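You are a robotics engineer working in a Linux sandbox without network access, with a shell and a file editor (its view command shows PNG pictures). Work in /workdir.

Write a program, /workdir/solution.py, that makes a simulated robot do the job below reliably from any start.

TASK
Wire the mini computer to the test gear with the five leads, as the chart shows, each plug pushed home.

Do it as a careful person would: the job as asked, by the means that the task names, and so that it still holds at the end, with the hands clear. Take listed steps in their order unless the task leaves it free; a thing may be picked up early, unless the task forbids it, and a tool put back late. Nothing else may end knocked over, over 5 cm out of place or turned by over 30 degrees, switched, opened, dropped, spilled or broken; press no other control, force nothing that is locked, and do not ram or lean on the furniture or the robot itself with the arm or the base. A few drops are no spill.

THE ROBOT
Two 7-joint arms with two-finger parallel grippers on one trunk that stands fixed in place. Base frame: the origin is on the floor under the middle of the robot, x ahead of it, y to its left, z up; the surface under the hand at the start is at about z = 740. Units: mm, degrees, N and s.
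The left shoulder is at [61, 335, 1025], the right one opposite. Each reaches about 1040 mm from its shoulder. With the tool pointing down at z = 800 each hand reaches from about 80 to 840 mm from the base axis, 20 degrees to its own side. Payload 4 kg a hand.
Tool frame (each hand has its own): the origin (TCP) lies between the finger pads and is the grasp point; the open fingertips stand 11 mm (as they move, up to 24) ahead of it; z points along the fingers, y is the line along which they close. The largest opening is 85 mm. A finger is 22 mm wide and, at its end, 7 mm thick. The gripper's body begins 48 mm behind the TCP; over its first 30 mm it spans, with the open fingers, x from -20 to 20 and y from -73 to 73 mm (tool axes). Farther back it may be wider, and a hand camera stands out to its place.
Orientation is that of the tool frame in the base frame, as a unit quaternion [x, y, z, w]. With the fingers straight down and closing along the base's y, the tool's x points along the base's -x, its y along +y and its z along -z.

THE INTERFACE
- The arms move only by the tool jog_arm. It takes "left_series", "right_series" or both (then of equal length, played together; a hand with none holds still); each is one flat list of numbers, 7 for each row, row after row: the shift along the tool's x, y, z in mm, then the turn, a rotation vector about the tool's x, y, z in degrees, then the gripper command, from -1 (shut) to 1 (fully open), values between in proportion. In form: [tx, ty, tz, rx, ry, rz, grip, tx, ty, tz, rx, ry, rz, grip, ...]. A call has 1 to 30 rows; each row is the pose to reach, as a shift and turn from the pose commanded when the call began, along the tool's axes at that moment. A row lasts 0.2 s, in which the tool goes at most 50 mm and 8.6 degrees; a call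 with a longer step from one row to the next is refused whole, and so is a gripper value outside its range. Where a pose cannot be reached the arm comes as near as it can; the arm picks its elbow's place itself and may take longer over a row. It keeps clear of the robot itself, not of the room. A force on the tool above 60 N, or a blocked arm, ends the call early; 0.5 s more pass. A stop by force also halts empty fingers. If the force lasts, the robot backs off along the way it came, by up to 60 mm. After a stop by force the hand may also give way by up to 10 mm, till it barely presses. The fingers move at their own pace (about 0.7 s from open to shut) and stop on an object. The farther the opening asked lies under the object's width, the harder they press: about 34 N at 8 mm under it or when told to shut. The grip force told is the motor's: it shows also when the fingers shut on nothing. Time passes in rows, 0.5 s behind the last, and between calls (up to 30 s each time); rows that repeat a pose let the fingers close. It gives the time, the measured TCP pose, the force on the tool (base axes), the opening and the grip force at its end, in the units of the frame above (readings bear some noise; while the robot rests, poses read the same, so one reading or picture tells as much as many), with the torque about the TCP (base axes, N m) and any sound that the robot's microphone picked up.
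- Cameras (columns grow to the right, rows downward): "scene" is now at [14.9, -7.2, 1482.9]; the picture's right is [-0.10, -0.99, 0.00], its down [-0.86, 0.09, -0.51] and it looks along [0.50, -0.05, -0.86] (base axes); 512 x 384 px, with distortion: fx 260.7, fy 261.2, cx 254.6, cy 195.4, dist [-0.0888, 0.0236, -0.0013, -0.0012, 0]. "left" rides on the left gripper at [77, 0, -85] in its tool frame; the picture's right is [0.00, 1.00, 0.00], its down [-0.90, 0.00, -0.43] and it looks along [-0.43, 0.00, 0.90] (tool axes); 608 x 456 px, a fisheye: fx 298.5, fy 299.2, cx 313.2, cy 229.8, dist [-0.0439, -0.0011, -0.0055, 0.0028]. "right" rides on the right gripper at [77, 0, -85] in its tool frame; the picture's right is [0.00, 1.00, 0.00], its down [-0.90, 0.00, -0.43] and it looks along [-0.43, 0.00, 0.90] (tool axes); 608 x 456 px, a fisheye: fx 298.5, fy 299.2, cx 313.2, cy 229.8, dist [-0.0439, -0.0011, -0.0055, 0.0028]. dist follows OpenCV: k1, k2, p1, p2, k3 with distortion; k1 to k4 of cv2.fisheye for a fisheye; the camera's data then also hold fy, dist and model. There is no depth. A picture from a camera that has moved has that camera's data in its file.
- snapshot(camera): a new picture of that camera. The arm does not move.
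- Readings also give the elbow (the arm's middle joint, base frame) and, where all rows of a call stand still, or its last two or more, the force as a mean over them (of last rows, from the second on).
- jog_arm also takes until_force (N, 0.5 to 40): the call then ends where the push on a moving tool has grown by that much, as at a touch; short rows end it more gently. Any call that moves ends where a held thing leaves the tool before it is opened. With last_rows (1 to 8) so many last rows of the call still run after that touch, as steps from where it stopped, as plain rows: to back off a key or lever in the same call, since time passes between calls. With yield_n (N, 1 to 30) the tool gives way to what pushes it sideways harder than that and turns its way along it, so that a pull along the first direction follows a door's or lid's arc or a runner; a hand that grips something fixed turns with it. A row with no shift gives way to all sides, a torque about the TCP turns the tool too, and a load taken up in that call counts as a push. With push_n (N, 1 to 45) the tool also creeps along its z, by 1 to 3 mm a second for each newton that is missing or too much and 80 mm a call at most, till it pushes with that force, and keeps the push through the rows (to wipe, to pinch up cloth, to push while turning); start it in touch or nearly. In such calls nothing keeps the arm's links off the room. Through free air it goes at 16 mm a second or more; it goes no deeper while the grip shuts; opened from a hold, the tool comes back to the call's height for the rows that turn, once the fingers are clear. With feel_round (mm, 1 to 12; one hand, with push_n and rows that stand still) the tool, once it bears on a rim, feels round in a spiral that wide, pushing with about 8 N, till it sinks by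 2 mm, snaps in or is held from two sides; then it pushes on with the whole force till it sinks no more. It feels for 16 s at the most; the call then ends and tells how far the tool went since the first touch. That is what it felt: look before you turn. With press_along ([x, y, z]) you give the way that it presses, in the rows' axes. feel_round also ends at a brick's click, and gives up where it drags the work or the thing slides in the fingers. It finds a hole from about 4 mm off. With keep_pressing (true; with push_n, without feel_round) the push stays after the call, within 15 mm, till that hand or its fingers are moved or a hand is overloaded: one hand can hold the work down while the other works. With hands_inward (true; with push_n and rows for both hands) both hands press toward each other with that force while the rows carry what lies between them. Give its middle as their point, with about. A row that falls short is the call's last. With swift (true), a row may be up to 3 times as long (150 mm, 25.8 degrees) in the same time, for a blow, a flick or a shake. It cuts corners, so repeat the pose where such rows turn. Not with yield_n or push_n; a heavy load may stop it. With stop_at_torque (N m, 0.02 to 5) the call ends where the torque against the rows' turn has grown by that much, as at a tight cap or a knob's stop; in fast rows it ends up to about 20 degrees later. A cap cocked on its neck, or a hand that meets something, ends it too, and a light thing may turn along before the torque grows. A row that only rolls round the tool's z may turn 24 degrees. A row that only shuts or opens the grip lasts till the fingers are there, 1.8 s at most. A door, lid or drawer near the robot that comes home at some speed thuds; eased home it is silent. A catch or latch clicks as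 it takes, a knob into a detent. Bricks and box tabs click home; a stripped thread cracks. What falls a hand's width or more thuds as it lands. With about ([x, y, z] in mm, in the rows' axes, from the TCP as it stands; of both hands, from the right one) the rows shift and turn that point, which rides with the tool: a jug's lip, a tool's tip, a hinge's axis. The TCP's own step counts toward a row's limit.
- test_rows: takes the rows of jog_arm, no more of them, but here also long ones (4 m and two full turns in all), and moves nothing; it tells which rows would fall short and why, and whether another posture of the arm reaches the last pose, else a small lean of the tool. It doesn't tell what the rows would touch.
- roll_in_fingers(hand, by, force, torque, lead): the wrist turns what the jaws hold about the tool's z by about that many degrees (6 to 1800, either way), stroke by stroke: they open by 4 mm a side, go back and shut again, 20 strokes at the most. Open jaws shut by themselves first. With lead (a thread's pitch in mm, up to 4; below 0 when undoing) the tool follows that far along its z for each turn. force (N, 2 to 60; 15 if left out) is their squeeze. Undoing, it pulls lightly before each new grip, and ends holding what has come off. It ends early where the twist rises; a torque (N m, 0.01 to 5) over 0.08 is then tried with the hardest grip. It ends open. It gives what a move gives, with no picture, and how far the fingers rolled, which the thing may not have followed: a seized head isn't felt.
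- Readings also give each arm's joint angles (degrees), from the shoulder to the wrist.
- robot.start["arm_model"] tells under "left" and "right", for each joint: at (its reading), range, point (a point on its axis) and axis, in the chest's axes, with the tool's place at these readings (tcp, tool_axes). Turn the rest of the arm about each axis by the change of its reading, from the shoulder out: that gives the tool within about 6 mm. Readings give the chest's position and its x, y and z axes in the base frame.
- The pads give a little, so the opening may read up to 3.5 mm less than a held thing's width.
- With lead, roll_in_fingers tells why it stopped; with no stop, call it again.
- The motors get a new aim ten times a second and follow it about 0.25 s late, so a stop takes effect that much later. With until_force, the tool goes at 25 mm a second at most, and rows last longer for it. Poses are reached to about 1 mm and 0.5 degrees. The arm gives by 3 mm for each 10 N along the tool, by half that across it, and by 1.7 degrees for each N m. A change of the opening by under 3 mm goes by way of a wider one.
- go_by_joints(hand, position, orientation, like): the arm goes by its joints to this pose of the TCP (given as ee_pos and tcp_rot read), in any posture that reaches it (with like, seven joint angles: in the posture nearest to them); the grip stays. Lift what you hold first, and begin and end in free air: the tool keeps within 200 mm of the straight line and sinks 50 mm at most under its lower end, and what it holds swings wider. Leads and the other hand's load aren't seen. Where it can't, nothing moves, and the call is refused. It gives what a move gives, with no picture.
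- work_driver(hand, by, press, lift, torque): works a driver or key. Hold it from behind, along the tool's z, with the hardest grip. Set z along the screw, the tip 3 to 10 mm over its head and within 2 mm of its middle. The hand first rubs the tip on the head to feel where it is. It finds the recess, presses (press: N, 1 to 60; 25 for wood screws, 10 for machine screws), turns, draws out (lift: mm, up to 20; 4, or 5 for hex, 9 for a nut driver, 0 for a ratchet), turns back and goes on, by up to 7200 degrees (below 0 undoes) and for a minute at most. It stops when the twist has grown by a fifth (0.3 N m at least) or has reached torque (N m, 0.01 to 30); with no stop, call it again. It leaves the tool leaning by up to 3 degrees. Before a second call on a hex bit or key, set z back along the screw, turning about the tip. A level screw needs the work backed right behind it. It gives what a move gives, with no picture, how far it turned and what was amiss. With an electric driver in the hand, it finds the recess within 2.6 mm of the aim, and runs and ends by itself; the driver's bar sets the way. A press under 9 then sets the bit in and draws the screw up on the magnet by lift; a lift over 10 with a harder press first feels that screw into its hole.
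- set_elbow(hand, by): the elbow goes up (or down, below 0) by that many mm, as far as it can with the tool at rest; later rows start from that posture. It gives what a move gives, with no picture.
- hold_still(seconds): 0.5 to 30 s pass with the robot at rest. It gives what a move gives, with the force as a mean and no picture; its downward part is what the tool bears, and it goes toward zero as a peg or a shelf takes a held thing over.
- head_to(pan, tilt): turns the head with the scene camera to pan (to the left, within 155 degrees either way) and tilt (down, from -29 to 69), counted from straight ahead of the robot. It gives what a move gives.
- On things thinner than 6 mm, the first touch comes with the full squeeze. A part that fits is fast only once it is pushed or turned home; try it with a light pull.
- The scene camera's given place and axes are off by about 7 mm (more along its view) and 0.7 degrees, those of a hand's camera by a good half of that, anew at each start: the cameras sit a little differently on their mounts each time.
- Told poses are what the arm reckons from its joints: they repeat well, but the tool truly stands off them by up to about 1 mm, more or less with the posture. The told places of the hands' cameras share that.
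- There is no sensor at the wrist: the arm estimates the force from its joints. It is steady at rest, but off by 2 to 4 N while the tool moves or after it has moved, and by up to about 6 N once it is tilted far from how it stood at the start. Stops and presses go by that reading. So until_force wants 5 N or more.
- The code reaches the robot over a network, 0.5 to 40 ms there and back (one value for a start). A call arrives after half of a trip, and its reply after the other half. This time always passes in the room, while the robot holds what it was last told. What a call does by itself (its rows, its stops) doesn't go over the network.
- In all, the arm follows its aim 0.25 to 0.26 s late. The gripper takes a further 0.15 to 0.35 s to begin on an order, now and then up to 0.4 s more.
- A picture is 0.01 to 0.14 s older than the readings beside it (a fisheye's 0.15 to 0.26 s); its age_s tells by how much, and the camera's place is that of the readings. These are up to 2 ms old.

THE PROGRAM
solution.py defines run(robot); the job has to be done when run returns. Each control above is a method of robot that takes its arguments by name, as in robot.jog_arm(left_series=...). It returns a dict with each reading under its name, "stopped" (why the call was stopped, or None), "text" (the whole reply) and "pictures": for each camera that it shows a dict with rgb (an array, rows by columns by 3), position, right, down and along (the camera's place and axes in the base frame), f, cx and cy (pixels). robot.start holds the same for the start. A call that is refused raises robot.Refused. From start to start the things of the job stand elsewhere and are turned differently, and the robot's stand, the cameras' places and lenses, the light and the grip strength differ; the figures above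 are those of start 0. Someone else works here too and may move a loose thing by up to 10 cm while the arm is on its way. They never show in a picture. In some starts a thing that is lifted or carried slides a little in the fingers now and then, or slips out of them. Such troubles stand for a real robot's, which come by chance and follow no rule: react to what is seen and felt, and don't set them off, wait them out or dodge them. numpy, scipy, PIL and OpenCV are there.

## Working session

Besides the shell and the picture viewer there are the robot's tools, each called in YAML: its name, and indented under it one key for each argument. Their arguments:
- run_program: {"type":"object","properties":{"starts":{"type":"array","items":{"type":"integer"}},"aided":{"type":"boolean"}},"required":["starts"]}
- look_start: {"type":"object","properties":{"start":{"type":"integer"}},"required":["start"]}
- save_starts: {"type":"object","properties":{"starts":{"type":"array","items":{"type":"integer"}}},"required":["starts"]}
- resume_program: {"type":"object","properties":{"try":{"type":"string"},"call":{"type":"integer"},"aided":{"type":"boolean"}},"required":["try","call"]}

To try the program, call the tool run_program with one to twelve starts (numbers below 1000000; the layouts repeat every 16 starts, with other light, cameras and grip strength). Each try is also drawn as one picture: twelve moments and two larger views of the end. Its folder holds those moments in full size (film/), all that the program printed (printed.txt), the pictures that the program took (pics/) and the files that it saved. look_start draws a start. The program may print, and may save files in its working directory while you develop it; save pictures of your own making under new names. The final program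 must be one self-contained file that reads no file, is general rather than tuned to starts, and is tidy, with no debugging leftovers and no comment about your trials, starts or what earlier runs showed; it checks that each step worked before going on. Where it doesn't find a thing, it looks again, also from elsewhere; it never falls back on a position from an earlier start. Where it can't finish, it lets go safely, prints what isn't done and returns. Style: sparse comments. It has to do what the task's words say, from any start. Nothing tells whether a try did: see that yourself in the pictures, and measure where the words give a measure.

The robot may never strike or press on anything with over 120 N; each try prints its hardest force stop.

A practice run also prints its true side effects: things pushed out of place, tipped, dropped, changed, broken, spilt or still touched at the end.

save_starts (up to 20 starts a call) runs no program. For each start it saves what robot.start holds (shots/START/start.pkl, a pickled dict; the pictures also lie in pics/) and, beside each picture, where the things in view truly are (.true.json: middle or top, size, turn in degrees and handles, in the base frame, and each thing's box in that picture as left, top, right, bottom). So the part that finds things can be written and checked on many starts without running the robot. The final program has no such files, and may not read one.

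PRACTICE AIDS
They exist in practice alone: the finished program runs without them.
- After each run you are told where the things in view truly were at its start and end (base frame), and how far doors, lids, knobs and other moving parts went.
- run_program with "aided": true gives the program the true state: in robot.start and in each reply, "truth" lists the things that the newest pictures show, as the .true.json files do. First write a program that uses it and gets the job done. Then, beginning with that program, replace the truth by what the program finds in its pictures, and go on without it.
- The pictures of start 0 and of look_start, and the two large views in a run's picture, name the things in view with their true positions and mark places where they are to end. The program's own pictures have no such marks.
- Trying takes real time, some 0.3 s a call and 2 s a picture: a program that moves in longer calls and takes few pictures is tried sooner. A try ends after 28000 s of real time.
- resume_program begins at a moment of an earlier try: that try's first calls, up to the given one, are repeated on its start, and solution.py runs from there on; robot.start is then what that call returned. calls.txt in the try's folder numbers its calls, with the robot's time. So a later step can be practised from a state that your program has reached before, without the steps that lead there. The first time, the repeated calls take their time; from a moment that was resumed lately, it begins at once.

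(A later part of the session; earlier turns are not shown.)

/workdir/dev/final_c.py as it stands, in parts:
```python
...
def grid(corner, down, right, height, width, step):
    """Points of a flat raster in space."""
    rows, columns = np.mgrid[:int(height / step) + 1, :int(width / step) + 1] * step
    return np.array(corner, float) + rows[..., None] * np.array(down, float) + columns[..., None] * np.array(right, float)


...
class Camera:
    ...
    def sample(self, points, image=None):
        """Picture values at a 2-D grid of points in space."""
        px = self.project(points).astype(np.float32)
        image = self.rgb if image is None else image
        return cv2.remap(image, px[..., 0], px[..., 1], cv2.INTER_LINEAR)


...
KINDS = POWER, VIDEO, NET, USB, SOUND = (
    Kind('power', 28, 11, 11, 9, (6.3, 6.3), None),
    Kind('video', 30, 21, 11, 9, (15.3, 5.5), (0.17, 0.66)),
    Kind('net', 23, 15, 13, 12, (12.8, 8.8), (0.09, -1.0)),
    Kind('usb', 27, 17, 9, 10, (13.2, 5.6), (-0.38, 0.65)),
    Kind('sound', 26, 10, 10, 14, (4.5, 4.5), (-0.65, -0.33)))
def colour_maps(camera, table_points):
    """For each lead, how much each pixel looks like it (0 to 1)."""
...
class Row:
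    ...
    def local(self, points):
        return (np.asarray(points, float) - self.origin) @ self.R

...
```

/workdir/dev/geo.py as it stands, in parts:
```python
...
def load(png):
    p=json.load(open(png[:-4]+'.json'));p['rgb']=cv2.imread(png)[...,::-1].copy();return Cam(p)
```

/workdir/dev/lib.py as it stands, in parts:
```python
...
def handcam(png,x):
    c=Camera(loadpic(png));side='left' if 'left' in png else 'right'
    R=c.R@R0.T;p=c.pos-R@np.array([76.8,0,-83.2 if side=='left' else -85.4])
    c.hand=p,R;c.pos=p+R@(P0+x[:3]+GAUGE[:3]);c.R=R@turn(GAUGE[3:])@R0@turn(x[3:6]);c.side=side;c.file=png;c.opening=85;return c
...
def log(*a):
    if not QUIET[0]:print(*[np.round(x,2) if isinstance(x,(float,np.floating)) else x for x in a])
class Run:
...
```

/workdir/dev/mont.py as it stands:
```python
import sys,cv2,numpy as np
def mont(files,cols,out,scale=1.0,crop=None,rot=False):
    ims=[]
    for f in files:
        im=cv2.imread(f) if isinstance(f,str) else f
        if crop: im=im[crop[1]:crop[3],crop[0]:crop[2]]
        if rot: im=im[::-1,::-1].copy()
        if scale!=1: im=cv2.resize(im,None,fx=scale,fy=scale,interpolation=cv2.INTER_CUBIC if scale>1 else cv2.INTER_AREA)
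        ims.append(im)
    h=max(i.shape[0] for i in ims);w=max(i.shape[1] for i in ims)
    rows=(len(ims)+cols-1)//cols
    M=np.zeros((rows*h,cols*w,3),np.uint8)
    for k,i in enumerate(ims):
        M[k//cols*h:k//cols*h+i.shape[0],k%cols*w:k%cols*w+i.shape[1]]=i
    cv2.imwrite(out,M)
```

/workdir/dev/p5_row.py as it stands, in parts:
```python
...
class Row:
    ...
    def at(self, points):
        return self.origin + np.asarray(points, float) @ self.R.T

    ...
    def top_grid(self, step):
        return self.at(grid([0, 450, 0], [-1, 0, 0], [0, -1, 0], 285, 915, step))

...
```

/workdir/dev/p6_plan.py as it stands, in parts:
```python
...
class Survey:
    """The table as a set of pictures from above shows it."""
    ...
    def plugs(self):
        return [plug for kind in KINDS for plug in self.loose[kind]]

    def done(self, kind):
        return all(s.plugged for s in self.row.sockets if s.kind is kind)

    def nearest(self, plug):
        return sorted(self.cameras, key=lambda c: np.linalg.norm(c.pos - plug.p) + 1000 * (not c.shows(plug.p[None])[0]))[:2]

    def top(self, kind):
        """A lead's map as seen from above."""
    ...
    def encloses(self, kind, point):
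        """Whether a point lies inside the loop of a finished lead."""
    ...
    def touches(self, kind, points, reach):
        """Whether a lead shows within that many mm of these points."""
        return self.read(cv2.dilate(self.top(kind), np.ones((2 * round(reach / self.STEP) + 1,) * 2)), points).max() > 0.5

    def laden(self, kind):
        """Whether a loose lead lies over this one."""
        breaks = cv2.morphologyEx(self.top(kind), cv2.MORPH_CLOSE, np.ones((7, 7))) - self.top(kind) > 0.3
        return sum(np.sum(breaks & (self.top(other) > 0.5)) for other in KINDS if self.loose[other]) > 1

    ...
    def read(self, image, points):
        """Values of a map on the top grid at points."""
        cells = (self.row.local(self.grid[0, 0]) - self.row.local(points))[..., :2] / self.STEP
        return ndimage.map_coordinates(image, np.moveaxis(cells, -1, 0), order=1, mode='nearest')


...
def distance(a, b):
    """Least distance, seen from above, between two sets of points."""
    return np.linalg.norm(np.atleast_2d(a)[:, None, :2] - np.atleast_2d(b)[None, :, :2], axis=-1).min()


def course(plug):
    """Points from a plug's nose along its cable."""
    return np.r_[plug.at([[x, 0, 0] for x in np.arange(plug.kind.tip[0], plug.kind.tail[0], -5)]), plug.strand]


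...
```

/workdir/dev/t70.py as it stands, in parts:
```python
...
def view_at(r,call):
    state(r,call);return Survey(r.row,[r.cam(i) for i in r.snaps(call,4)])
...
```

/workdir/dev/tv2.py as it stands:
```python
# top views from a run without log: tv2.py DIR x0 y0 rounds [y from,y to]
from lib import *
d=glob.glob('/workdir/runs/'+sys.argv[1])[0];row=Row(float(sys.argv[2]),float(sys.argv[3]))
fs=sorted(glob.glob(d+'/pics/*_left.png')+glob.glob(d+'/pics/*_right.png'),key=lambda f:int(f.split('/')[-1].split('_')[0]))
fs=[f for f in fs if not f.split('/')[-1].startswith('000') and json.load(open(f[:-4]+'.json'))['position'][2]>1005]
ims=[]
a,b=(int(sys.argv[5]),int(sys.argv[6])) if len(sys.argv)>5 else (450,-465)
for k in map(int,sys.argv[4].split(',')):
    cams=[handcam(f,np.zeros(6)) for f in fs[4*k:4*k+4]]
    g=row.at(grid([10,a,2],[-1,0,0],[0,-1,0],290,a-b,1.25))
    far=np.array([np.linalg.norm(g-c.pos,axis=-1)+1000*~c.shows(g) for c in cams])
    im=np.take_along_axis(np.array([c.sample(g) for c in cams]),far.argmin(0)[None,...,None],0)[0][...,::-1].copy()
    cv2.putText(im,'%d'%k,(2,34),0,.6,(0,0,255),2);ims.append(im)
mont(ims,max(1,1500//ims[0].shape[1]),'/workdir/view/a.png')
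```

```bash
cd /workdir && for d in runs/03[2-9]_start* runs/04[01]_start*; do s=${d##*start}; f=$d/out.txt; [ -f $f ] || continue; n=$(grep -c "SWING" $f); p=$(grep -ci "pop" $f); g=$(grep -c "carried.*until_force" $f); k=$(grep -c "carried False" $f); echo "${d#runs/} L$((s%16)) sw=$n pop=$p guard=$g stop=$k"; done | awk '!/sw=0 pop=0 guard=0/' | paste - - - ; sed -n 60,100p dev/lib.py; cat dev/t70.py | head -60
```

```text
032_start400 L0 sw=2 pop=0 guard=1 stop=0	032_start401 L1 sw=8 pop=0 guard=4 stop=0	032_start402 L2 sw=4 pop=0 guard=1 stop=0
032_start403 L3 sw=2 pop=0 guard=4 stop=0	032_start404 L4 sw=4 pop=0 guard=2 stop=0	032_start405 L5 sw=4 pop=0 guard=3 stop=0
032_start406 L6 sw=5 pop=0 guard=3 stop=0	032_start408 L8 sw=0 pop=0 guard=2 stop=0	032_start410 L10 sw=4 pop=0 guard=5 stop=0
032_start411 L11 sw=4 pop=0 guard=0 stop=0	032_start414 L14 sw=0 pop=0 guard=2 stop=0	032_start416 L0 sw=2 pop=0 guard=1 stop=0
033_start401 L1 sw=0 pop=1 guard=4 stop=0	033_start418 L2 sw=4 pop=0 guard=3 stop=0	033_start420 L4 sw=3 pop=0 guard=3 stop=0
033_start422 L6 sw=5 pop=0 guard=2 stop=0	033_start423 L7 sw=2 pop=0 guard=3 stop=1	033_start425 L9 sw=2 pop=0 guard=1 stop=0
033_start426 L10 sw=3 pop=0 guard=4 stop=0	033_start428 L12 sw=1 pop=0 guard=3 stop=0	033_start429 L13 sw=2 pop=0 guard=3 stop=0
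033_start430 L14 sw=0 pop=0 guard=2 stop=0	033_start431 L15 sw=2 pop=0 guard=4 stop=0	033_start433 L1 sw=0 pop=0 guard=3 stop=0
034_start432 L0 sw=2 pop=0 guard=1 stop=0	034_start434 L2 sw=6 pop=0 guard=3 stop=0	034_start436 L4 sw=3 pop=0 guard=4 stop=0
034_start437 L5 sw=3 pop=0 guard=4 stop=0	034_start438 L6 sw=2 pop=0 guard=4 stop=0	034_start442 L10 sw=2 pop=0 guard=3 stop=0
034_start445 L13 sw=2 pop=0 guard=2 stop=0	034_start447 L15 sw=2 pop=0 guard=4 stop=0	034_start452 L4 sw=2 pop=0 guard=6 stop=0
034_start453 L5 sw=0 pop=0 guard=6 stop=1	034_start454 L6 sw=3 pop=0 guard=3 stop=0	034_start458 L10 sw=6 pop=0 guard=0 stop=0
037_start496 L0 sw=2 pop=0 guard=1 stop=0	037_start498 L2 sw=4 pop=2 guard=2 stop=0	037_start500 L4 sw=6 pop=0 guard=2 stop=0
037_start501 L5 sw=4 pop=0 guard=5 stop=0	037_start502 L6 sw=4 pop=0 guard=2 stop=0	037_start506 L10 sw=6 pop=0 guard=4 stop=0
037_start511 L15 sw=0 pop=0 guard=4 stop=0	037_start514 L2 sw=5 pop=0 guard=2 stop=0	037_start516 L4 sw=6 pop=0 guard=2 stop=0
037_start518 L6 sw=4 pop=0 guard=3 stop=0	037_start522 L10 sw=6 pop=0 guard=3 stop=0	037_start532 L4 sw=22 pop=0 guard=3 stop=0
040_start532 L4 sw=3 pop=0 guard=2 stop=0	041_start530 L2 sw=3 pop=0 guard=2 stop=0	041_start531 L3 sw=4 pop=0 guard=5 stop=0
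041_start533 L5 sw=2 pop=0 guard=4 stop=0	041_start534 L6 sw=3 pop=0 guard=2 stop=0	041_start535 L7 sw=1 pop=0 guard=2 stop=0
041_start537 L9 sw=2 pop=0 guard=2 stop=0	041_start538 L10 sw=4 pop=0 guard=3 stop=0	041_start540 L12 sw=1 pop=0 guard=3 stop=0
041_start541 L13 sw=2 pop=0 guard=2 stop=0	041_start546 L2 sw=4 pop=0 guard=3 stop=0	041_start548 L4 sw=6 pop=2 guard=2 stop=1
041_start564 L4 sw=6 pop=1 guard=2 stop=0		
        o=[float(v) for v in m.split('[')[-1].strip(']').split()]
        s.row=Row(o[0],o[1])
        m=[l for l in s.out.split('\n') if '] sockets ' in l]
        if m:
            for so,p in zip(s.row.sockets,eval(m[0].split('sockets ')[1])): so.p=None if p is None else np.r_[p,778.]
        for side in ('left','right'):
            cs=[i for i in calls if s.log[i][1]['camera']==side][:2]
            s.mount[side]=MOUNT
            s.mount[side]=fit_mount([s.cam(i,False) for i in cs]) or MOUNT
    def cam(s,i,maps=True):
        side=s.log[i][1]['camera'];p=dict(s.log[i][2]['pictures'][side]);p['rgb']=cv2.imread(s.files[i])[...,::-1].copy()
        c=Camera(p);c.side=side;c.call=i
        if side=='scene':return c
        st=s.log[0][2];R0=Rotation.from_quat(st[side+'_tcp_rot']).as_matrix()
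        told=R0.T@(np.array(st['pictures'][side]['position'])-st[side+'_ee_pos'])
        R=c.R@MOUNT[1].T;pp=c.pos-R@np.array([76.8,0,told[2]]);c.hand=pp,R
        j=i
        while side+'_width' not in s.log[j][2]:j-=1
        c.opening=float(np.clip(s.log[j][2][side+'_width'],0,85))
        c.pos,c.R=pp+R@s.mount[side][0],R@s.mount[side][1]
        if maps:
            c.table=s.row.table;c.maps=colour_maps(c,s.row.top_grid(7.0)[8:-4,4:-4])
        return c
    def snaps(s,upto,n=4): return [i for i in s.files if i<=upto][-n:]
    def truth(s,i):
        T=s.log[i][2].get('truth');return true_plugs(T.get('things',T) if isinstance(T,dict) else T) if T else []
def topview(r,call,n=4,step=1.5):
    cams=[r.cam(i) for i in r.snaps(call,n)];g=r.row.top_grid(step)+2*UP
    far=np.array([np.linalg.norm(g-c.pos,axis=-1)+1000*~c.shows(g) for c in cams])
    ims=np.array([c.sample(g) for c in cams]);k=far.argmin(0)
    im=np.take_along_axis(ims,k[None,...,None],0)[0][...,::-1].copy()
    cv2.putText(im,str(call),(2,14),0,.5,(0,0,255),1)
    return im
class FakeArm(Arm):
    def __init__(s,side):
        s.side=side;s.sign=1 if side=='left' else -1;s.shoulder=np.array([61.0,335*s.sign,1025]);s.turning=1
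def fakejob(row):
    j=Job.__new__(Job);j.arms=j.left,j.right=FakeArm('left'),FakeArm('right');j.row=row;j.mishaps=[];j.stuck=0;j.swings=dict.fromkeys(KINDS,0);j.missed_pinches=[];j.pulls=dict.fromkeys(KINDS,0);j.random=np.random.default_rng(0)
    j.pull=lambda arm,kind,p,turning,poses,guard:setattr(j,'plan',(arm,kind,p,poses,turning));j.plug_in=lambda w,v:setattr(j,'way',w);return j
def topx(row,P):
    L=row.local(P);return np.round(np.stack([(450-L[...,1])/1.5,-L[...,0]/1.5],-1)).astype(np.int32)
from lib import *
import re
from multiprocessing import Pool
QUIET[0]=1
def state(r,call):
    for s in r.row.sockets:s.plugged=False;s.doubts=0
    for l in r.out.split('\n'):
        m=re.match(r'\[(\d+)\] +(gap|TOUCH|WEDGED)(.*)',l)
        if not m or int(m[1])>call:continue
        if m[2]=='WEDGED': last.plugged=False;continue
        last=[s for s in r.row.sockets if m[3].strip().startswith(s.name)][0]
        last.plugged='False' not in m[3]
def view_at(r,call):
    state(r,call);return Survey(r.row,[r.cam(i) for i in r.snaps(call,4)])
def over(view,kind):
    top=view.top(kind);gap=cv2.morphologyEx(top,cv2.MORPH_CLOSE,np.ones((7,7)))-top
    return {k.name:int(((gap>.3)&(view.top(k)>.5)).sum()) for k in KINDS if view.loose[k]}
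def job(d):
    r=Run(d);out=[]
    sv=[int(x) for x in re.findall(r'\[(\d+)\] survey t',r.out)]
    for m in re.finditer(r'\[(\d+)\] PULL (\w+) \w+ SWING (\S+) 35 \[(.*?)\] \[(.*?)\]',r.out):
        c=int(m[1]);nx=[x for x in sv if x>c]
        if not nx or (d.endswith('532') and c>300) or d.endswith('401'):continue
        seg=''.join(l for l in r.out.split('\n') if l and c<int(l[1:l.index(']')] if l[0]=='[' else 0)<nx[0])
        kind=[k for k in KINDS if k.name==m[2]][0]
        a=view_at(r,c);b=view_at(r,nx[0])
        cov=lambda v:[p.kind.name[0]+('E' if v.encloses(kind,p.p) else 't') for p in v.plugs() if v.encloses(kind,p.p) or v.touches(kind,course(p)[:12],8)]
        moved=max([min([distance(p.p,q.p) for q in b.loose[p.kind]],default=999) for p in a.plugs()])
        e=np.array(m[5].split(),float);s=np.array(m[4].split(),float)
        out.append('%s %4d %-5s %s w%3.0f dy%4.0f x%4.0f moved%4.0f %s->%s %s'%(d[-3:],c,kind.name,'ok' if 'drawn' in seg else '--',float(m[3]),e[1]-s[1],e[0]-r.row.origin[0],moved,''.join(cov(a)),''.join(cov(b)),{k:v for k,v in over(a,kind).items() if v}))
    return out
if __name__=='__main__':
    with Pool(6) as p:
        for o in p.imap(job,[d for d in sorted(glob.glob('/workdir/runs/03[2347]_*')) if os.path.exists(d+'/log.pkl')]):
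            for l in o:print(l,flush=True)
```

```bash
cd /workdir/dev && nproc && cat > t80.py <<'E'
from t70 import *
def slide(view,plug,cover):
    pts=course(plug)[:34]
    taper=np.clip(1-np.maximum(np.arange(len(pts))-8,0)/40,0,1)[:,None]
    for d in range(0,100,5):
        if not view.touches(cover,pts-d*taper*view.row.R[:,0],9): return d
    return None
def job(d):
    r=Run(d);out=[]
    for m in re.finditer(r'\[(\d+)\] PLUG (.*?) (left|right) \[(.*?)\]',r.out):
        c=int(m[1]);seg=r.out[m.end():].split('survey t')[0]
        if 'carried' not in seg or 'until_force' not in seg: continue
        v=view_at(r,c);so=[s for s in r.row.sockets if s.name==m[2]][0];p=np.array(m[4].split(),float)
        if not v.loose[so.kind]:continue
        plug=min(v.loose[so.kind],key=lambda q:distance(q.p,p))
        for k in KINDS:
            if v.done(k) and v.touches(k,course(plug)[:34],3):
                ys=[r.row.local(s.p)[1]-r.row.local(so.p)[1] for s in r.row.sockets if s.kind is k]
                first=[i for i,q in enumerate(course(plug)[:34]) if v.touches(k,q[None],3)]
                out.append('%s L%d %4d %-5s under %-5s enc=%d spans=%d x=%4.0f touch %d-%d slide=%s %s %s'%(d[-12:],int(d[-3:])%16,c,so.kind.name,k.name,v.encloses(k,plug.p),np.prod(ys)<0,r.row.local(plug.p)[0],first[0],first[-1],slide(v,plug,k),'STOP'*('carried False' in seg),'POP'*('pop' in seg)))
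    return out
if __name__=='__main__':
    with Pool(6) as p:
        for o in p.imap(job,[d for d in sorted(glob.glob('/workdir/runs/03[2347]_*')+glob.glob('/workdir/runs/041_*')) if os.path.exists(d+'/log.pkl')]):
            for l in o:print(l,flush=True)
E
time python3 t80.py 2>&1 | tee /tmp/t80.txt | tail -90
```

```text
2
032_start401 L1  614 net   under usb   enc=1 spans=0 x=-111 touch 9-14 slide=85  
032_start402 L2  403 usb   under sound enc=0 spans=1 x=-176 touch 26-26 slide=None  
032_start403 L3  168 power under video enc=0 spans=1 x=-112 touch 24-26 slide=None  
032_start403 L3  197 power under video enc=0 spans=0 x=-151 touch 24-27 slide=25  
032_start403 L3  318 usb   under net   enc=0 spans=0 x=-167 touch 0-1 slide=40  
032_start404 L4  472 sound under net   enc=1 spans=1 x= -95 touch 21-24 slide=None  
032_start404 L4  711 sound under net   enc=0 spans=0 x= -95 touch 20-24 slide=20  
032_start404 L4  711 sound under usb   enc=0 spans=0 x= -95 touch 0-0 slide=10  
032_start405 L5  569 usb   under net   enc=0 spans=0 x=-160 touch 18-19 slide=35  
032_start405 L5  595 usb   under net   enc=0 spans=0 x=-158 touch 20-21 slide=25  
032_start406 L6  461 usb   under sound enc=1 spans=1 x= -75 touch 9-11 slide=70  
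032_start410 L10  390 video under power enc=0 spans=1 x=-209 touch 0-0 slide=15  
032_start410 L10  485 video under power enc=0 spans=0 x=-170 touch 0-1 slide=20  
032_start410 L10  660 usb   under sound enc=1 spans=1 x=-114 touch 15-16 slide=80  
032_start414 L14  150 power under video enc=0 spans=1 x=-103 touch 22-24 slide=None  
033_start401 L1  372 net   under usb   enc=0 spans=1 x= -42 touch 26-33 slide=None  
033_start418 L2  431 sound under net   enc=1 spans=1 x= -87 touch 9-10 slide=65  
033_start418 L2  510 usb   under sound enc=0 spans=1 x=-171 touch 31-32 slide=55  
033_start420 L4  288 video under power enc=0 spans=0 x=-158 touch 0-0 slide=10  
033_start420 L4  288 video under net   enc=0 spans=0 x=-158 touch 27-27 slide=85  
033_start420 L4  316 video under power enc=0 spans=1 x=-171 touch 0-0 slide=10  
033_start420 L4  451 usb   under sound enc=0 spans=1 x=-173 touch 23-24 slide=None  
033_start422 L6  219 video under power enc=0 spans=0 x=-166 touch 0-0 slide=15  
033_start422 L6  567 usb   under sound enc=0 spans=0 x=-157 touch 29-30 slide=90  
033_start426 L10  278 video under net   enc=0 spans=0 x=-185 touch 22-23 slide=None  
033_start428 L12  134 power under video enc=0 spans=1 x= -78 touch 27-29 slide=None  
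033_start428 L12  341 usb   under sound enc=0 spans=1 x=-179 touch 31-33 slide=55  
033_start429 L13  185 power under video enc=0 spans=0 x=-149 touch 32-33 slide=95  
033_start429 L13  394 usb   under sound enc=0 spans=1 x=-180 touch 20-28 slide=25  
033_start430 L14  154 power under video enc=0 spans=1 x=-102 touch 22-23 slide=None  
033_start431 L15  366 power under video enc=0 spans=0 x=-118 touch 17-24 slide=None  
033_start433 L1  295 net   under usb   enc=0 spans=1 x= -90 touch 28-29 slide=25  
034_start436 L4  400 net   under sound enc=1 spans=1 x=-120 touch 0-26 slide=75  
034_start436 L4  586 usb   under net   enc=0 spans=0 x=-219 touch 13-16 slide=35  
034_start437 L5  239 power under video enc=1 spans=1 x= -79 touch 24-25 slide=None  
034_start437 L5  323 power under video enc=0 spans=0 x=-162 touch 10-13 slide=None  
034_start437 L5  418 usb   under net   enc=0 spans=0 x=-177 touch 25-32 slide=45  
034_start438 L6  171 power under video enc=1 spans=1 x= -69 touch 28-30 slide=None  
034_start438 L6  538 usb   under sound enc=1 spans=1 x= -72 touch 14-16 slide=80  
034_start442 L10  238 video under net   enc=0 spans=0 x=-184 touch 19-20 slide=None  
034_start445 L13  157 power under video enc=0 spans=1 x=-150 touch 30-32 slide=None  
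034_start445 L13  368 usb   under sound enc=0 spans=1 x=-185 touch 21-25 slide=15  
034_start447 L15  368 power under video enc=0 spans=0 x=-116 touch 18-25 slide=None  
034_start452 L4  526 power under video enc=1 spans=1 x= -70 touch 18-19 slide=None  
034_start452 L4  526 power under net   enc=0 spans=0 x= -70 touch 30-33 slide=None  
034_start452 L4  555 power under video enc=1 spans=0 x= -68 touch 30-33 slide=None  
034_start452 L4  646 sound under usb   enc=1 spans=1 x=-120 touch 7-9 slide=45  
034_start453 L5  293 net   under usb   enc=0 spans=1 x= -49 touch 24-33 slide=25 STOP 
034_start453 L5  317 net   under usb   enc=0 spans=1 x= -52 touch 24-32 slide=20  
034_start453 L5  346 net   under sound enc=0 spans=0 x=-132 touch 31-31 slide=None  
034_start454 L6  172 power under video enc=1 spans=1 x= -63 touch 28-30 slide=None  
034_start454 L6  222 power under video enc=0 spans=0 x=-133 touch 8-30 slide=55  
034_start454 L6  398 usb   under sound enc=0 spans=0 x=-149 touch 31-33 slide=85  
037_start498 L2  753 usb   under net   enc=1 spans=1 x=-177 touch 14-18 slide=80  
037_start498 L2  753 usb   under sound enc=0 spans=0 x=-177 touch 25-25 slide=None  
037_start500 L4  352 sound under net   enc=0 spans=0 x=-106 touch 18-30 slide=80  
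037_start500 L4  592 usb   under sound enc=0 spans=1 x=-158 touch 15-17 slide=None  
037_start501 L5  348 usb   under sound enc=0 spans=1 x=-209 touch 30-32 slide=60  
037_start501 L5  487 net   under usb   enc=0 spans=0 x=-232 touch 19-29 slide=40  
037_start501 L5  594 net   under usb   enc=0 spans=1 x=-188 touch 24-25 slide=None  
037_start502 L6  169 power under video enc=1 spans=1 x= -60 touch 29-30 slide=None  
037_start502 L6  221 power under video enc=0 spans=0 x=-130 touch 16-27 slide=25  
037_start506 L10  413 video under power enc=0 spans=0 x=-183 touch 0-0 slide=15  
037_start506 L10  563 usb   under sound enc=1 spans=1 x=-106 touch 16-17 slide=95  
037_start511 L15  379 power under video enc=0 spans=0 x=-115 touch 17-22 slide=None  
037_start514 L2  361 sound under net   enc=1 spans=1 x=-124 touch 11-13 slide=65  
037_start516 L4  311 sound under net   enc=1 spans=1 x= -91 touch 6-27 slide=None  
037_start516 L4  633 sound under net   enc=0 spans=0 x=-179 touch 13-21 slide=None  
037_start518 L6  385 usb   under sound enc=0 spans=1 x=-155 touch 22-24 slide=None  
037_start532 L4 1020 usb   under net   enc=1 spans=1 x=-144 touch 9-10 slide=45  
041_start531 L3  173 power under video enc=0 spans=1 x=-109 touch 31-33 slide=35  
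041_start531 L3  350 usb   under net   enc=1 spans=1 x=-192 touch 8-9 slide=45  
041_start531 L3  441 usb   under net   enc=1 spans=1 x= -74 touch 33-33 slide=None  
041_start531 L3  545 usb   under net   enc=1 spans=0 x=-179 touch 0-0 slide=None  
041_start533 L5  331 net   under usb   enc=0 spans=0 x=-208 touch 21-22 slide=None  
041_start533 L5  360 net   under usb   enc=0 spans=1 x=-165 touch 22-23 slide=None  
041_start534 L6  522 usb   under sound enc=0 spans=0 x=-153 touch 18-33 slide=70  
041_start537 L9  144 power under video enc=0 spans=0 x=-139 touch 27-29 slide=25  
041_start538 L10  295 video under power enc=0 spans=0 x=-186 touch 0-0 slide=20  
041_start538 L10  295 video under net   enc=0 spans=0 x=-186 touch 27-33 slide=25  
041_start540 L12  133 power under video enc=0 spans=1 x= -74 touch 26-28 slide=None  
041_start540 L12  341 usb   under sound enc=0 spans=1 x=-180 touch 29-31 slide=55  
041_start541 L13  141 power under video enc=0 spans=1 x=-149 touch 30-32 slide=None  
041_start541 L13  352 usb   under sound enc=0 spans=1 x=-183 touch 20-26 slide=20  
041_start546 L2  311 power under video enc=1 spans=1 x=-161 touch 12-13 slide=60  
041_start546 L2  495 usb   under sound enc=0 spans=0 x=-191 touch 31-33 slide=25  
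041_start546 L2  524 usb   under sound enc=0 spans=1 x=-154 touch 24-26 slide=95  
041_start548 L4  342 sound under net   enc=1 spans=0 x= -89 touch 6-27 slide=None STOP 
041_start564 L4  721 sound under net   enc=0 spans=0 x=-167 touch 20-31 slide=50  
041_start564 L4  840 sound under usb   enc=0 spans=1 x=-196 touch 9-18 slide=35  
real	3m59.327s
user	7m27.247s
sys	0m21.837s
```

```bash
cd /workdir && grep -n -i -E "stop|force on|60" runs/037_start522/out.txt | grep -v -E "survey|sockets|seated|push|held|close|ways" | head; python3 - <<'E'
import pickle
L=pickle.load(open('/workdir/runs/037_start522/log.pkl','rb'))
for i,l in enumerate(L):
    r=l[2]
    if isinstance(r,dict) and r.get('stopped') and 'touch' not in str(r['stopped']):
        print(i,l[0],{k:(v if not isinstance(v,list) else len(v)) for k,v in l[1].items()},r['stopped'],r['left_ee_pos'],r['right_ee_pos'],r['left_wrist_force'],r['right_wrist_force'],r['time_s'])
E
head -5 runs/042_start618/calls.txt; grep -v -E "jog_arm$|snapshot$" runs/042_start618/calls.txt
```

```text
2:[6] posture right [ -54.3   49.5 -121.3   97.  -127.7 -103.4  -60.1] 1
24:[36] PULL sound left  31.48 45 [ 439. -321.] [ 235. -361.] [(([ 405., -199.]), 50), (([ 360., -200.]), 50)]
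31:[60]  order ['net', 'power', 'video', 'sound', 'usb'] 2.92
33:[60] PULL net right  7.7 45 [ 426. -108.] [ 283. -138.] [(([432.,  19.]), 50), (([389.,  10.]), 50)]
68:[134]  slopes [64. 49. 64. 63. 60. 52. 46. 47. 42.]
76:[146]  slopes [60. 38. 57. 55. 48. 43. 39. 37. 40.]
145:[292]  slopes [60. 35. 42. 49. 47. 43. 39. 45. 30.]
180:[360]  order ['video', 'sound', 'usb'] 2.76
182:[360] PULL power left SWING 31.64 35 [312. 250.] [441. 299.] []
229:[460]  order ['video', 'sound', 'usb'] 2.77
113 jog_arm {'right_series': 21, 'push_n': 14, 'press_along': 3, 'about': 3, 'feel_round': 4} stopped in row 3 (right hand): it sank and bears again, or is held from two sides; the commanded pose is now the measured one [375.2, 360.2, 960.2] [456.7, -118.8, 801.1] [-0.9, 1.2, -1.0] [-2.9, -2.0, -1.6] 206.6
212 jog_arm {'left_series': 21, 'push_n': 14, 'press_along': 3, 'about': 3, 'feel_round': 4} stopped in row 3 (left hand): it sank and bears again, or is held from two sides; the commanded pose is now the measured one [461.8, 29.7, 799.5] [391.0, -341.8, 959.7] [0.1, 0.1, -0.3] [-2.3, -0.7, -0.7] 371.6
303 jog_arm {'left_series': 21, 'push_n': 14, 'press_along': 3, 'about': 3, 'feel_round': 4} stopped in row 3 (left hand): it sank and bears again, or is held from two sides; the commanded pose is now the measured one [461.5, 106.0, 799.6] [378.9, -299.6, 959.9] [-0.3, 0.2, -1.2] [-0.7, -0.3, 0.9] 527.6
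332 jog_arm {'left_series': 21, 'push_n': 14, 'press_along': 3, 'about': 3, 'feel_round': 4} stopped in row 3 (left hand): it sank and bears again, or is held from two sides; the commanded pose is now the measured one [462.2, 342.8, 798.8] [378.9, -299.7, 959.1] [-0.3, 0.0, -0.5] [-1.3, -1.1, -1.5] 572.6
446 jog_arm {'left_series': 21, 'push_n': 14, 'press_along': 3, 'about': 3, 'feel_round': 4} stopped in row 3 (left hand): it sank and bears again, or is held from two sides; the commanded pose is now the measured one [459.2, 225.1, 801.0] [378.5, -299.8, 959.9] [-0.4, 0.0, -2.0] [-1.5, -2.4, -1.6] 746.1
517 jog_arm {'left_series': 21, 'push_n': 14, 'press_along': 3, 'about': 3, 'feel_round': 4} stopped in row 3 (left hand): it sank and bears again, or is held from two sides; the commanded pose is now the measured one [461.2, 67.4, 799.4] [391.4, -311.3, 959.4] [-0.9, -0.3, -0.4] [0.0, -1.6, 0.6] 873.7
547 jog_arm {'right_series': 21, 'push_n': 14, 'press_along': 3, 'about': 3, 'feel_round': 4} stopped in row 3 (right hand): it sank and bears again, or is held from two sides; the commanded pose is now the measured one [375.5, 359.9, 960.6] [463.2, -341.8, 799.3] [1.0, 0.6, -1.9] [-2.1, -0.5, -1.9] 912.2
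577 jog_arm {'right_series': 21, 'push_n': 14, 'press_along': 3, 'about': 3, 'feel_round': 4} stopped in row 3 (right hand): it sank and bears again, or is held from two sides; the commanded pose is now the measured one [377.8, 360.5, 959.8] [462.3, -45.6, 799.7] [-1.1, -0.4, -0.7] [-2.4, -0.6, -0.7] 950.6
695 jog_arm {'right_series': 21, 'push_n': 14, 'press_along': 3, 'about': 3, 'feel_round': 4} stopped in row 3 (right hand): it sank and bears again, or is held from two sides; the commanded pose is now the measured one [376.3, 360.6, 959.8] [461.3, -7.4, 800.8] [-0.1, 1.1, -0.9] [-3.1, -1.1, -1.5] 1121.3
751 jog_arm {'right_series': 84, 'until_force': 8} stopped in row 9 (right hand): the force on the tool passed its limit at 60 N (the readings are from after the stop); the commanded pose is now the measured one [377.2, 360.6, 959.8] [305.0, -147.3, 784.1] [-0.4, -0.2, -1.0] [0.6, 0.2, -2.0] 1200.4
779 jog_arm {'right_series': 21, 'push_n': 14, 'press_along': 3, 'about': 3, 'feel_round': 4} stopped in row 3 (right hand): it sank and bears again, or is held from two sides; the commanded pose is now the measured one [375.4, 360.2, 960.5] [462.0, -244.6, 800.9] [-0.9, 0.8, -1.2] [-2.3, -0.4, -1.0] 1241.7
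1 3.4 s jog_arm
2 6.6 s jog_arm
3 8.5 s jog_arm
4 10.4 s go_by_joints
5 12.2 s jog_arm
4 10.4 s go_by_joints
6 25.5 s go_by_joints
40 91.8 s go_by_joints
128 248.3 s go_by_joints
183 348.5 s go_by_joints
364 645.6 s go_by_joints
552 949.2 s go_by_joints
617 1054.6 s go_by_joints
```

View /workdir/runs/042_start618/film.png

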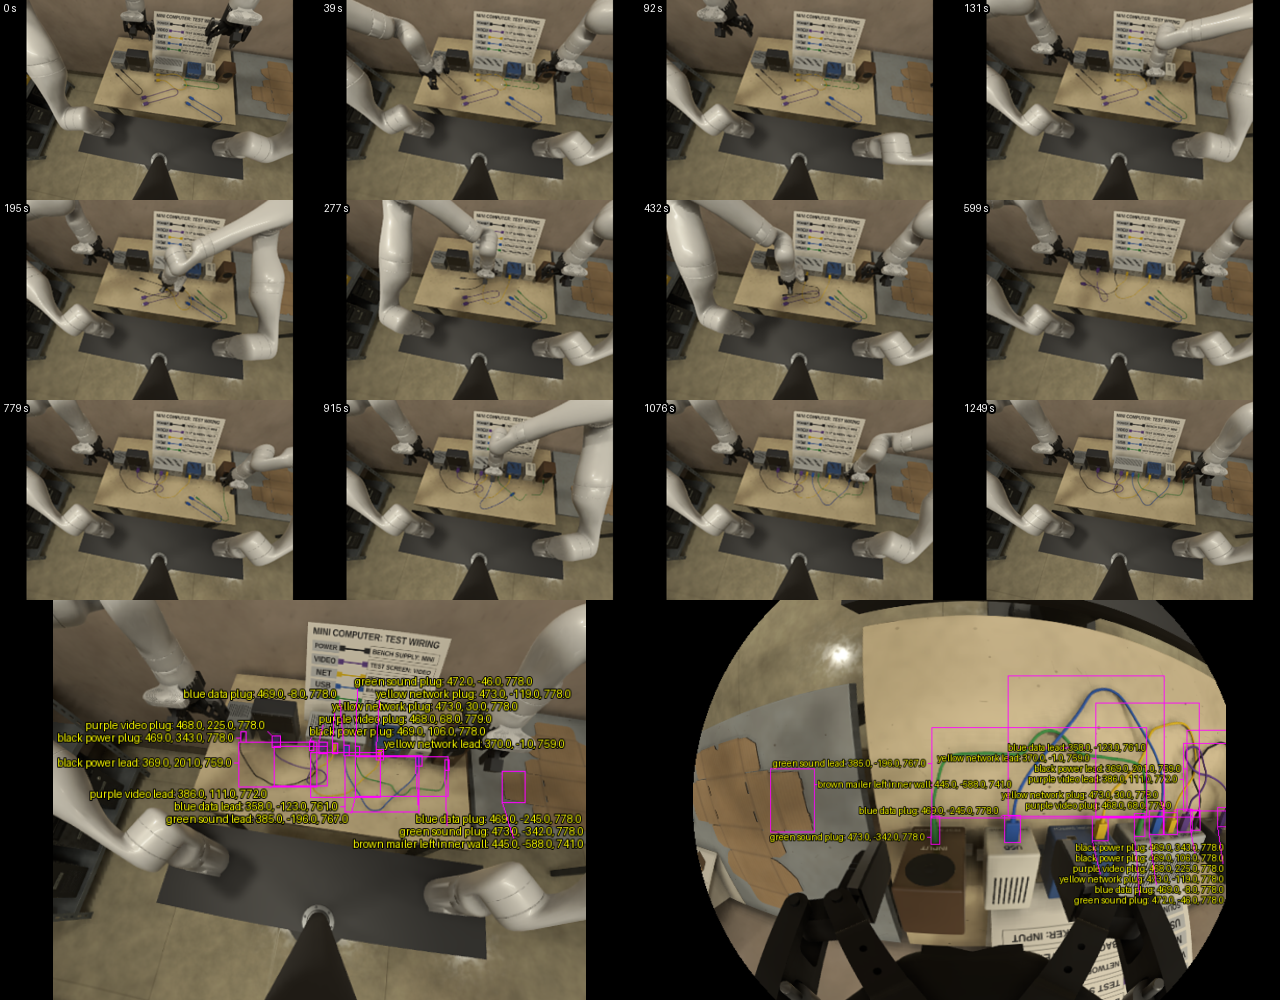

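```bash
cd /workdir/dev && python3 tv2.py 042_start613 482 30 8,9,10,11,12,13,14,15,16,17,18,19,20,21,22,23,24,25 200 -420; grep -n "LEAD_LENGTH" p1_core.py p4_plug.py p5_row.py | head -3
```

```text
p5_row.py:7:LEAD_LENGTH = 430.0
```

View /workdir/view/a.png

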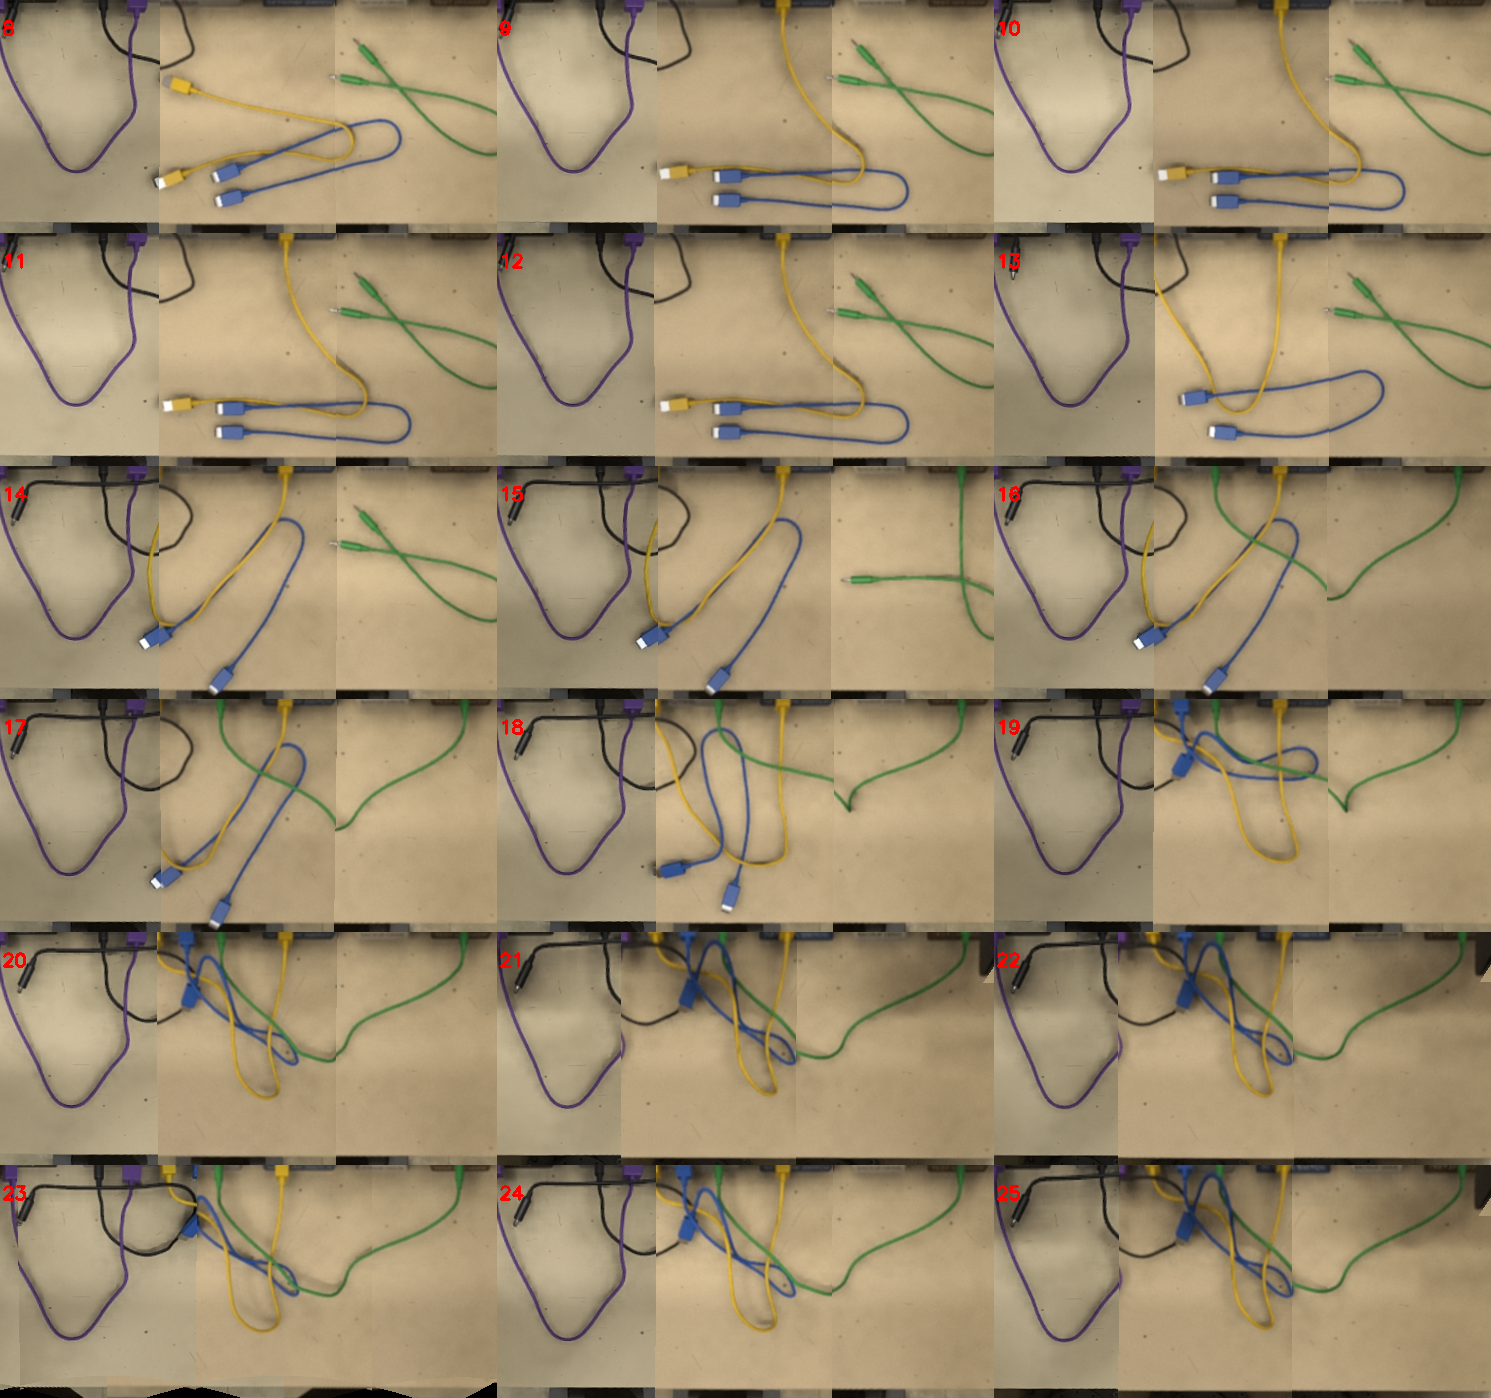

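```bash
cd /workdir/dev && cat > t81.py <<'E'
from lib import *
d='/workdir/runs/042_start613'
allf=sorted(glob.glob(d+'/pics/*_left.png')+glob.glob(d+'/pics/*_right.png'),key=lambda f:int(f.split('/')[-1].split('_')[0]))
fs=[f for f in allf if not f.split('/')[-1].startswith('000') and json.load(open(f[:-4]+'.json'))['position'][2]>1005]
def view(k,plugged):
    row=Row(482.,30.)
    ys=dict(zip([s.name for s in row.sockets],[np.mean(s.places) for s in row.sockets]))
    for s in row.sockets:
        y=np.mean(s.places) if len(s.places)==1 else {'power':313,'net':-149}.get(s.kind.name,np.mean(s.places))
        s.p=row.at([0,y,38.]);s.plugged=plugged(s)
    cams=[handcam(f,np.zeros(6)) for f in fs[4*k:4*k+4]]
    for c in cams:
        c.table=row.table;c.maps=colour_maps(c,row.top_grid(7.0)[8:-4,4:-4])
    return Survey(row,cams)
if __name__=='__main__':
    v=view(13,lambda s:s.kind in (VIDEO,NET) or (s.kind is POWER and 'comp' in s.name))
    print([(s.name,s.p,s.plugged) for s in v.row.sockets],fs[52:56])
    print([(p.kind.name,p.p,p.yaw,p.room.entries) for p in v.plugs()])
    print('laden',v.laden(NET),[ (v.encloses(NET,p.p),v.touches(NET,course(p)[:12],8)) for p in v.loose[USB]])
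    g=v.row.at(grid([-150,30,3],[-1,0,0],[0,-1,0],100,220,0.25))
    ims=[c.sample(g)[...,::-1].copy() for c in v.nearest(v.loose[USB][0])]
    h,w=ims[0].shape[:2]
    for k in (NET,USB):
        m=v.read(v.top(k),g);ims.append(np.dstack([(m*255).astype(np.uint8)]*3))
    mont(ims,2,'/workdir/view/b.png')
E
python3 t81.py; sed -n 1,40p p5_row.py
```

```text
[('computer POWER', array([482., 106., 778.]), True), ('computer VIDEO', array([482.,  68., 778.]), True), ('computer NET', array([482.,  30., 778.]), True), ('computer USB', array([482.,  -8., 778.]), False), ('computer SOUND', array([482., -46., 778.]), False), ('bench supply MINI', array([482., 343., 778.]), False), ('test screen VIDEO', array([482., 225., 778.]), True), ('network switch TEST', array([ 482., -119.,  778.]), True), ('backup drive USB', array([ 482., -245.,  778.]), False), ('test speaker INPUT', array([ 482., -342.,  778.]), False)] ['/workdir/runs/042_start613/pics/366_left.png', '/workdir/runs/042_start613/pics/368_left.png', '/workdir/runs/042_start613/pics/370_right.png', '/workdir/runs/042_start613/pics/372_right.png']
[('power', array([419.46,  26.41, 745.5 ]), 104.7009021598345, []), ('usb', array([287.7 , -18.99, 744.45]), 95.28335032573771, [(4.5, 0), (3.0, 0), (4.5, 8), (3.0, 8), (3.0, -8)]), ('usb', array([243.95, -59.2 , 744.43]), 84.0370990714018, [(4.5, 0), (3.0, 0), (4.5, 8), (3.0, 8), (4.5, -8)]), ('sound', array([ 392.  , -203.64,  744.97]), 79.33938743059778, [(4.5, 0), (3.0, 0), (4.5, 8), (3.0, 8), (4.5, -8)]), ('sound', array([ 424.09, -227.13,  744.86]), 43.965900103692604, [(4.5, 0), (3.0, 0), (4.5, 8), (3.0, 8), (4.5, -8)])]
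laden True [(np.False_, np.True_), (np.False_, np.False_)]


# The gear stands in a row. Row frame: origin under the middle of the computer's face, x into it, y to the left.
# Boxes as (y from, y to, height): supply, screen, computer, switch, drive, speaker.
BOXES = ((286, 384, 76), (127, 263, 152), (-98, 98, 64), (-216, -124, 64), (-309, -241, 68), (-411, -333, 127))
SOCKET_HEIGHT = 38.0
LEAD_LENGTH = 430.0


class Socket:
    """places: where to search along the row. Of two like sockets, the chart's one has the shorter label."""

    def __init__(self, name, kind, places, dark_face=False):
        self.name, self.kind, self.places, self.dark_face = name, kind, places, dark_face
        self.p, self.plugged, self.misses, self.checks, self.doubts = None, False, 0, 0, 0


def chart():
    return [Socket('computer POWER', POWER, [76]), Socket('computer VIDEO', VIDEO, [38]), Socket('computer NET', NET, [0]),
            Socket('computer USB', USB, [-38]), Socket('computer SOUND', SOUND, [-76]),
            Socket('bench supply MINI', POWER, [313, 357]), Socket('test screen VIDEO', VIDEO, [195], True),
            Socket('network switch TEST', NET, [-149, -191], True), Socket('backup drive USB', USB, [-275]),
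            Socket('test speaker INPUT', SOUND, [-372], True)]


def socket_pattern(socket, step):
    """A dark hole on a light face, or a bright rim on a dark one."""
    w, h = np.array(socket.kind.hole) / 2
    y, z = np.meshgrid(*[np.arange(-round((r + 3) / step), round((r + 3) / step) + 1) * step for r in (w, h)])
    out = np.hypot(y, z) - w if socket.kind.round else np.maximum(np.abs(y) - w, np.abs(z) - h)
    pattern = np.exp(-((out - 0.4) / 0.75) ** 2) - 0.15 * (out < 0) if socket.dark_face else np.tanh(out / 0.7)
    return pattern.astype(np.float32)


def face_view(camera, points):
    grey = camera.sample(points, np.log(camera.rgb.astype(np.float32).mean(2) + 8))
    return grey, camera.shows(points)


def socket_scores(socket, grey, shown, step):
```

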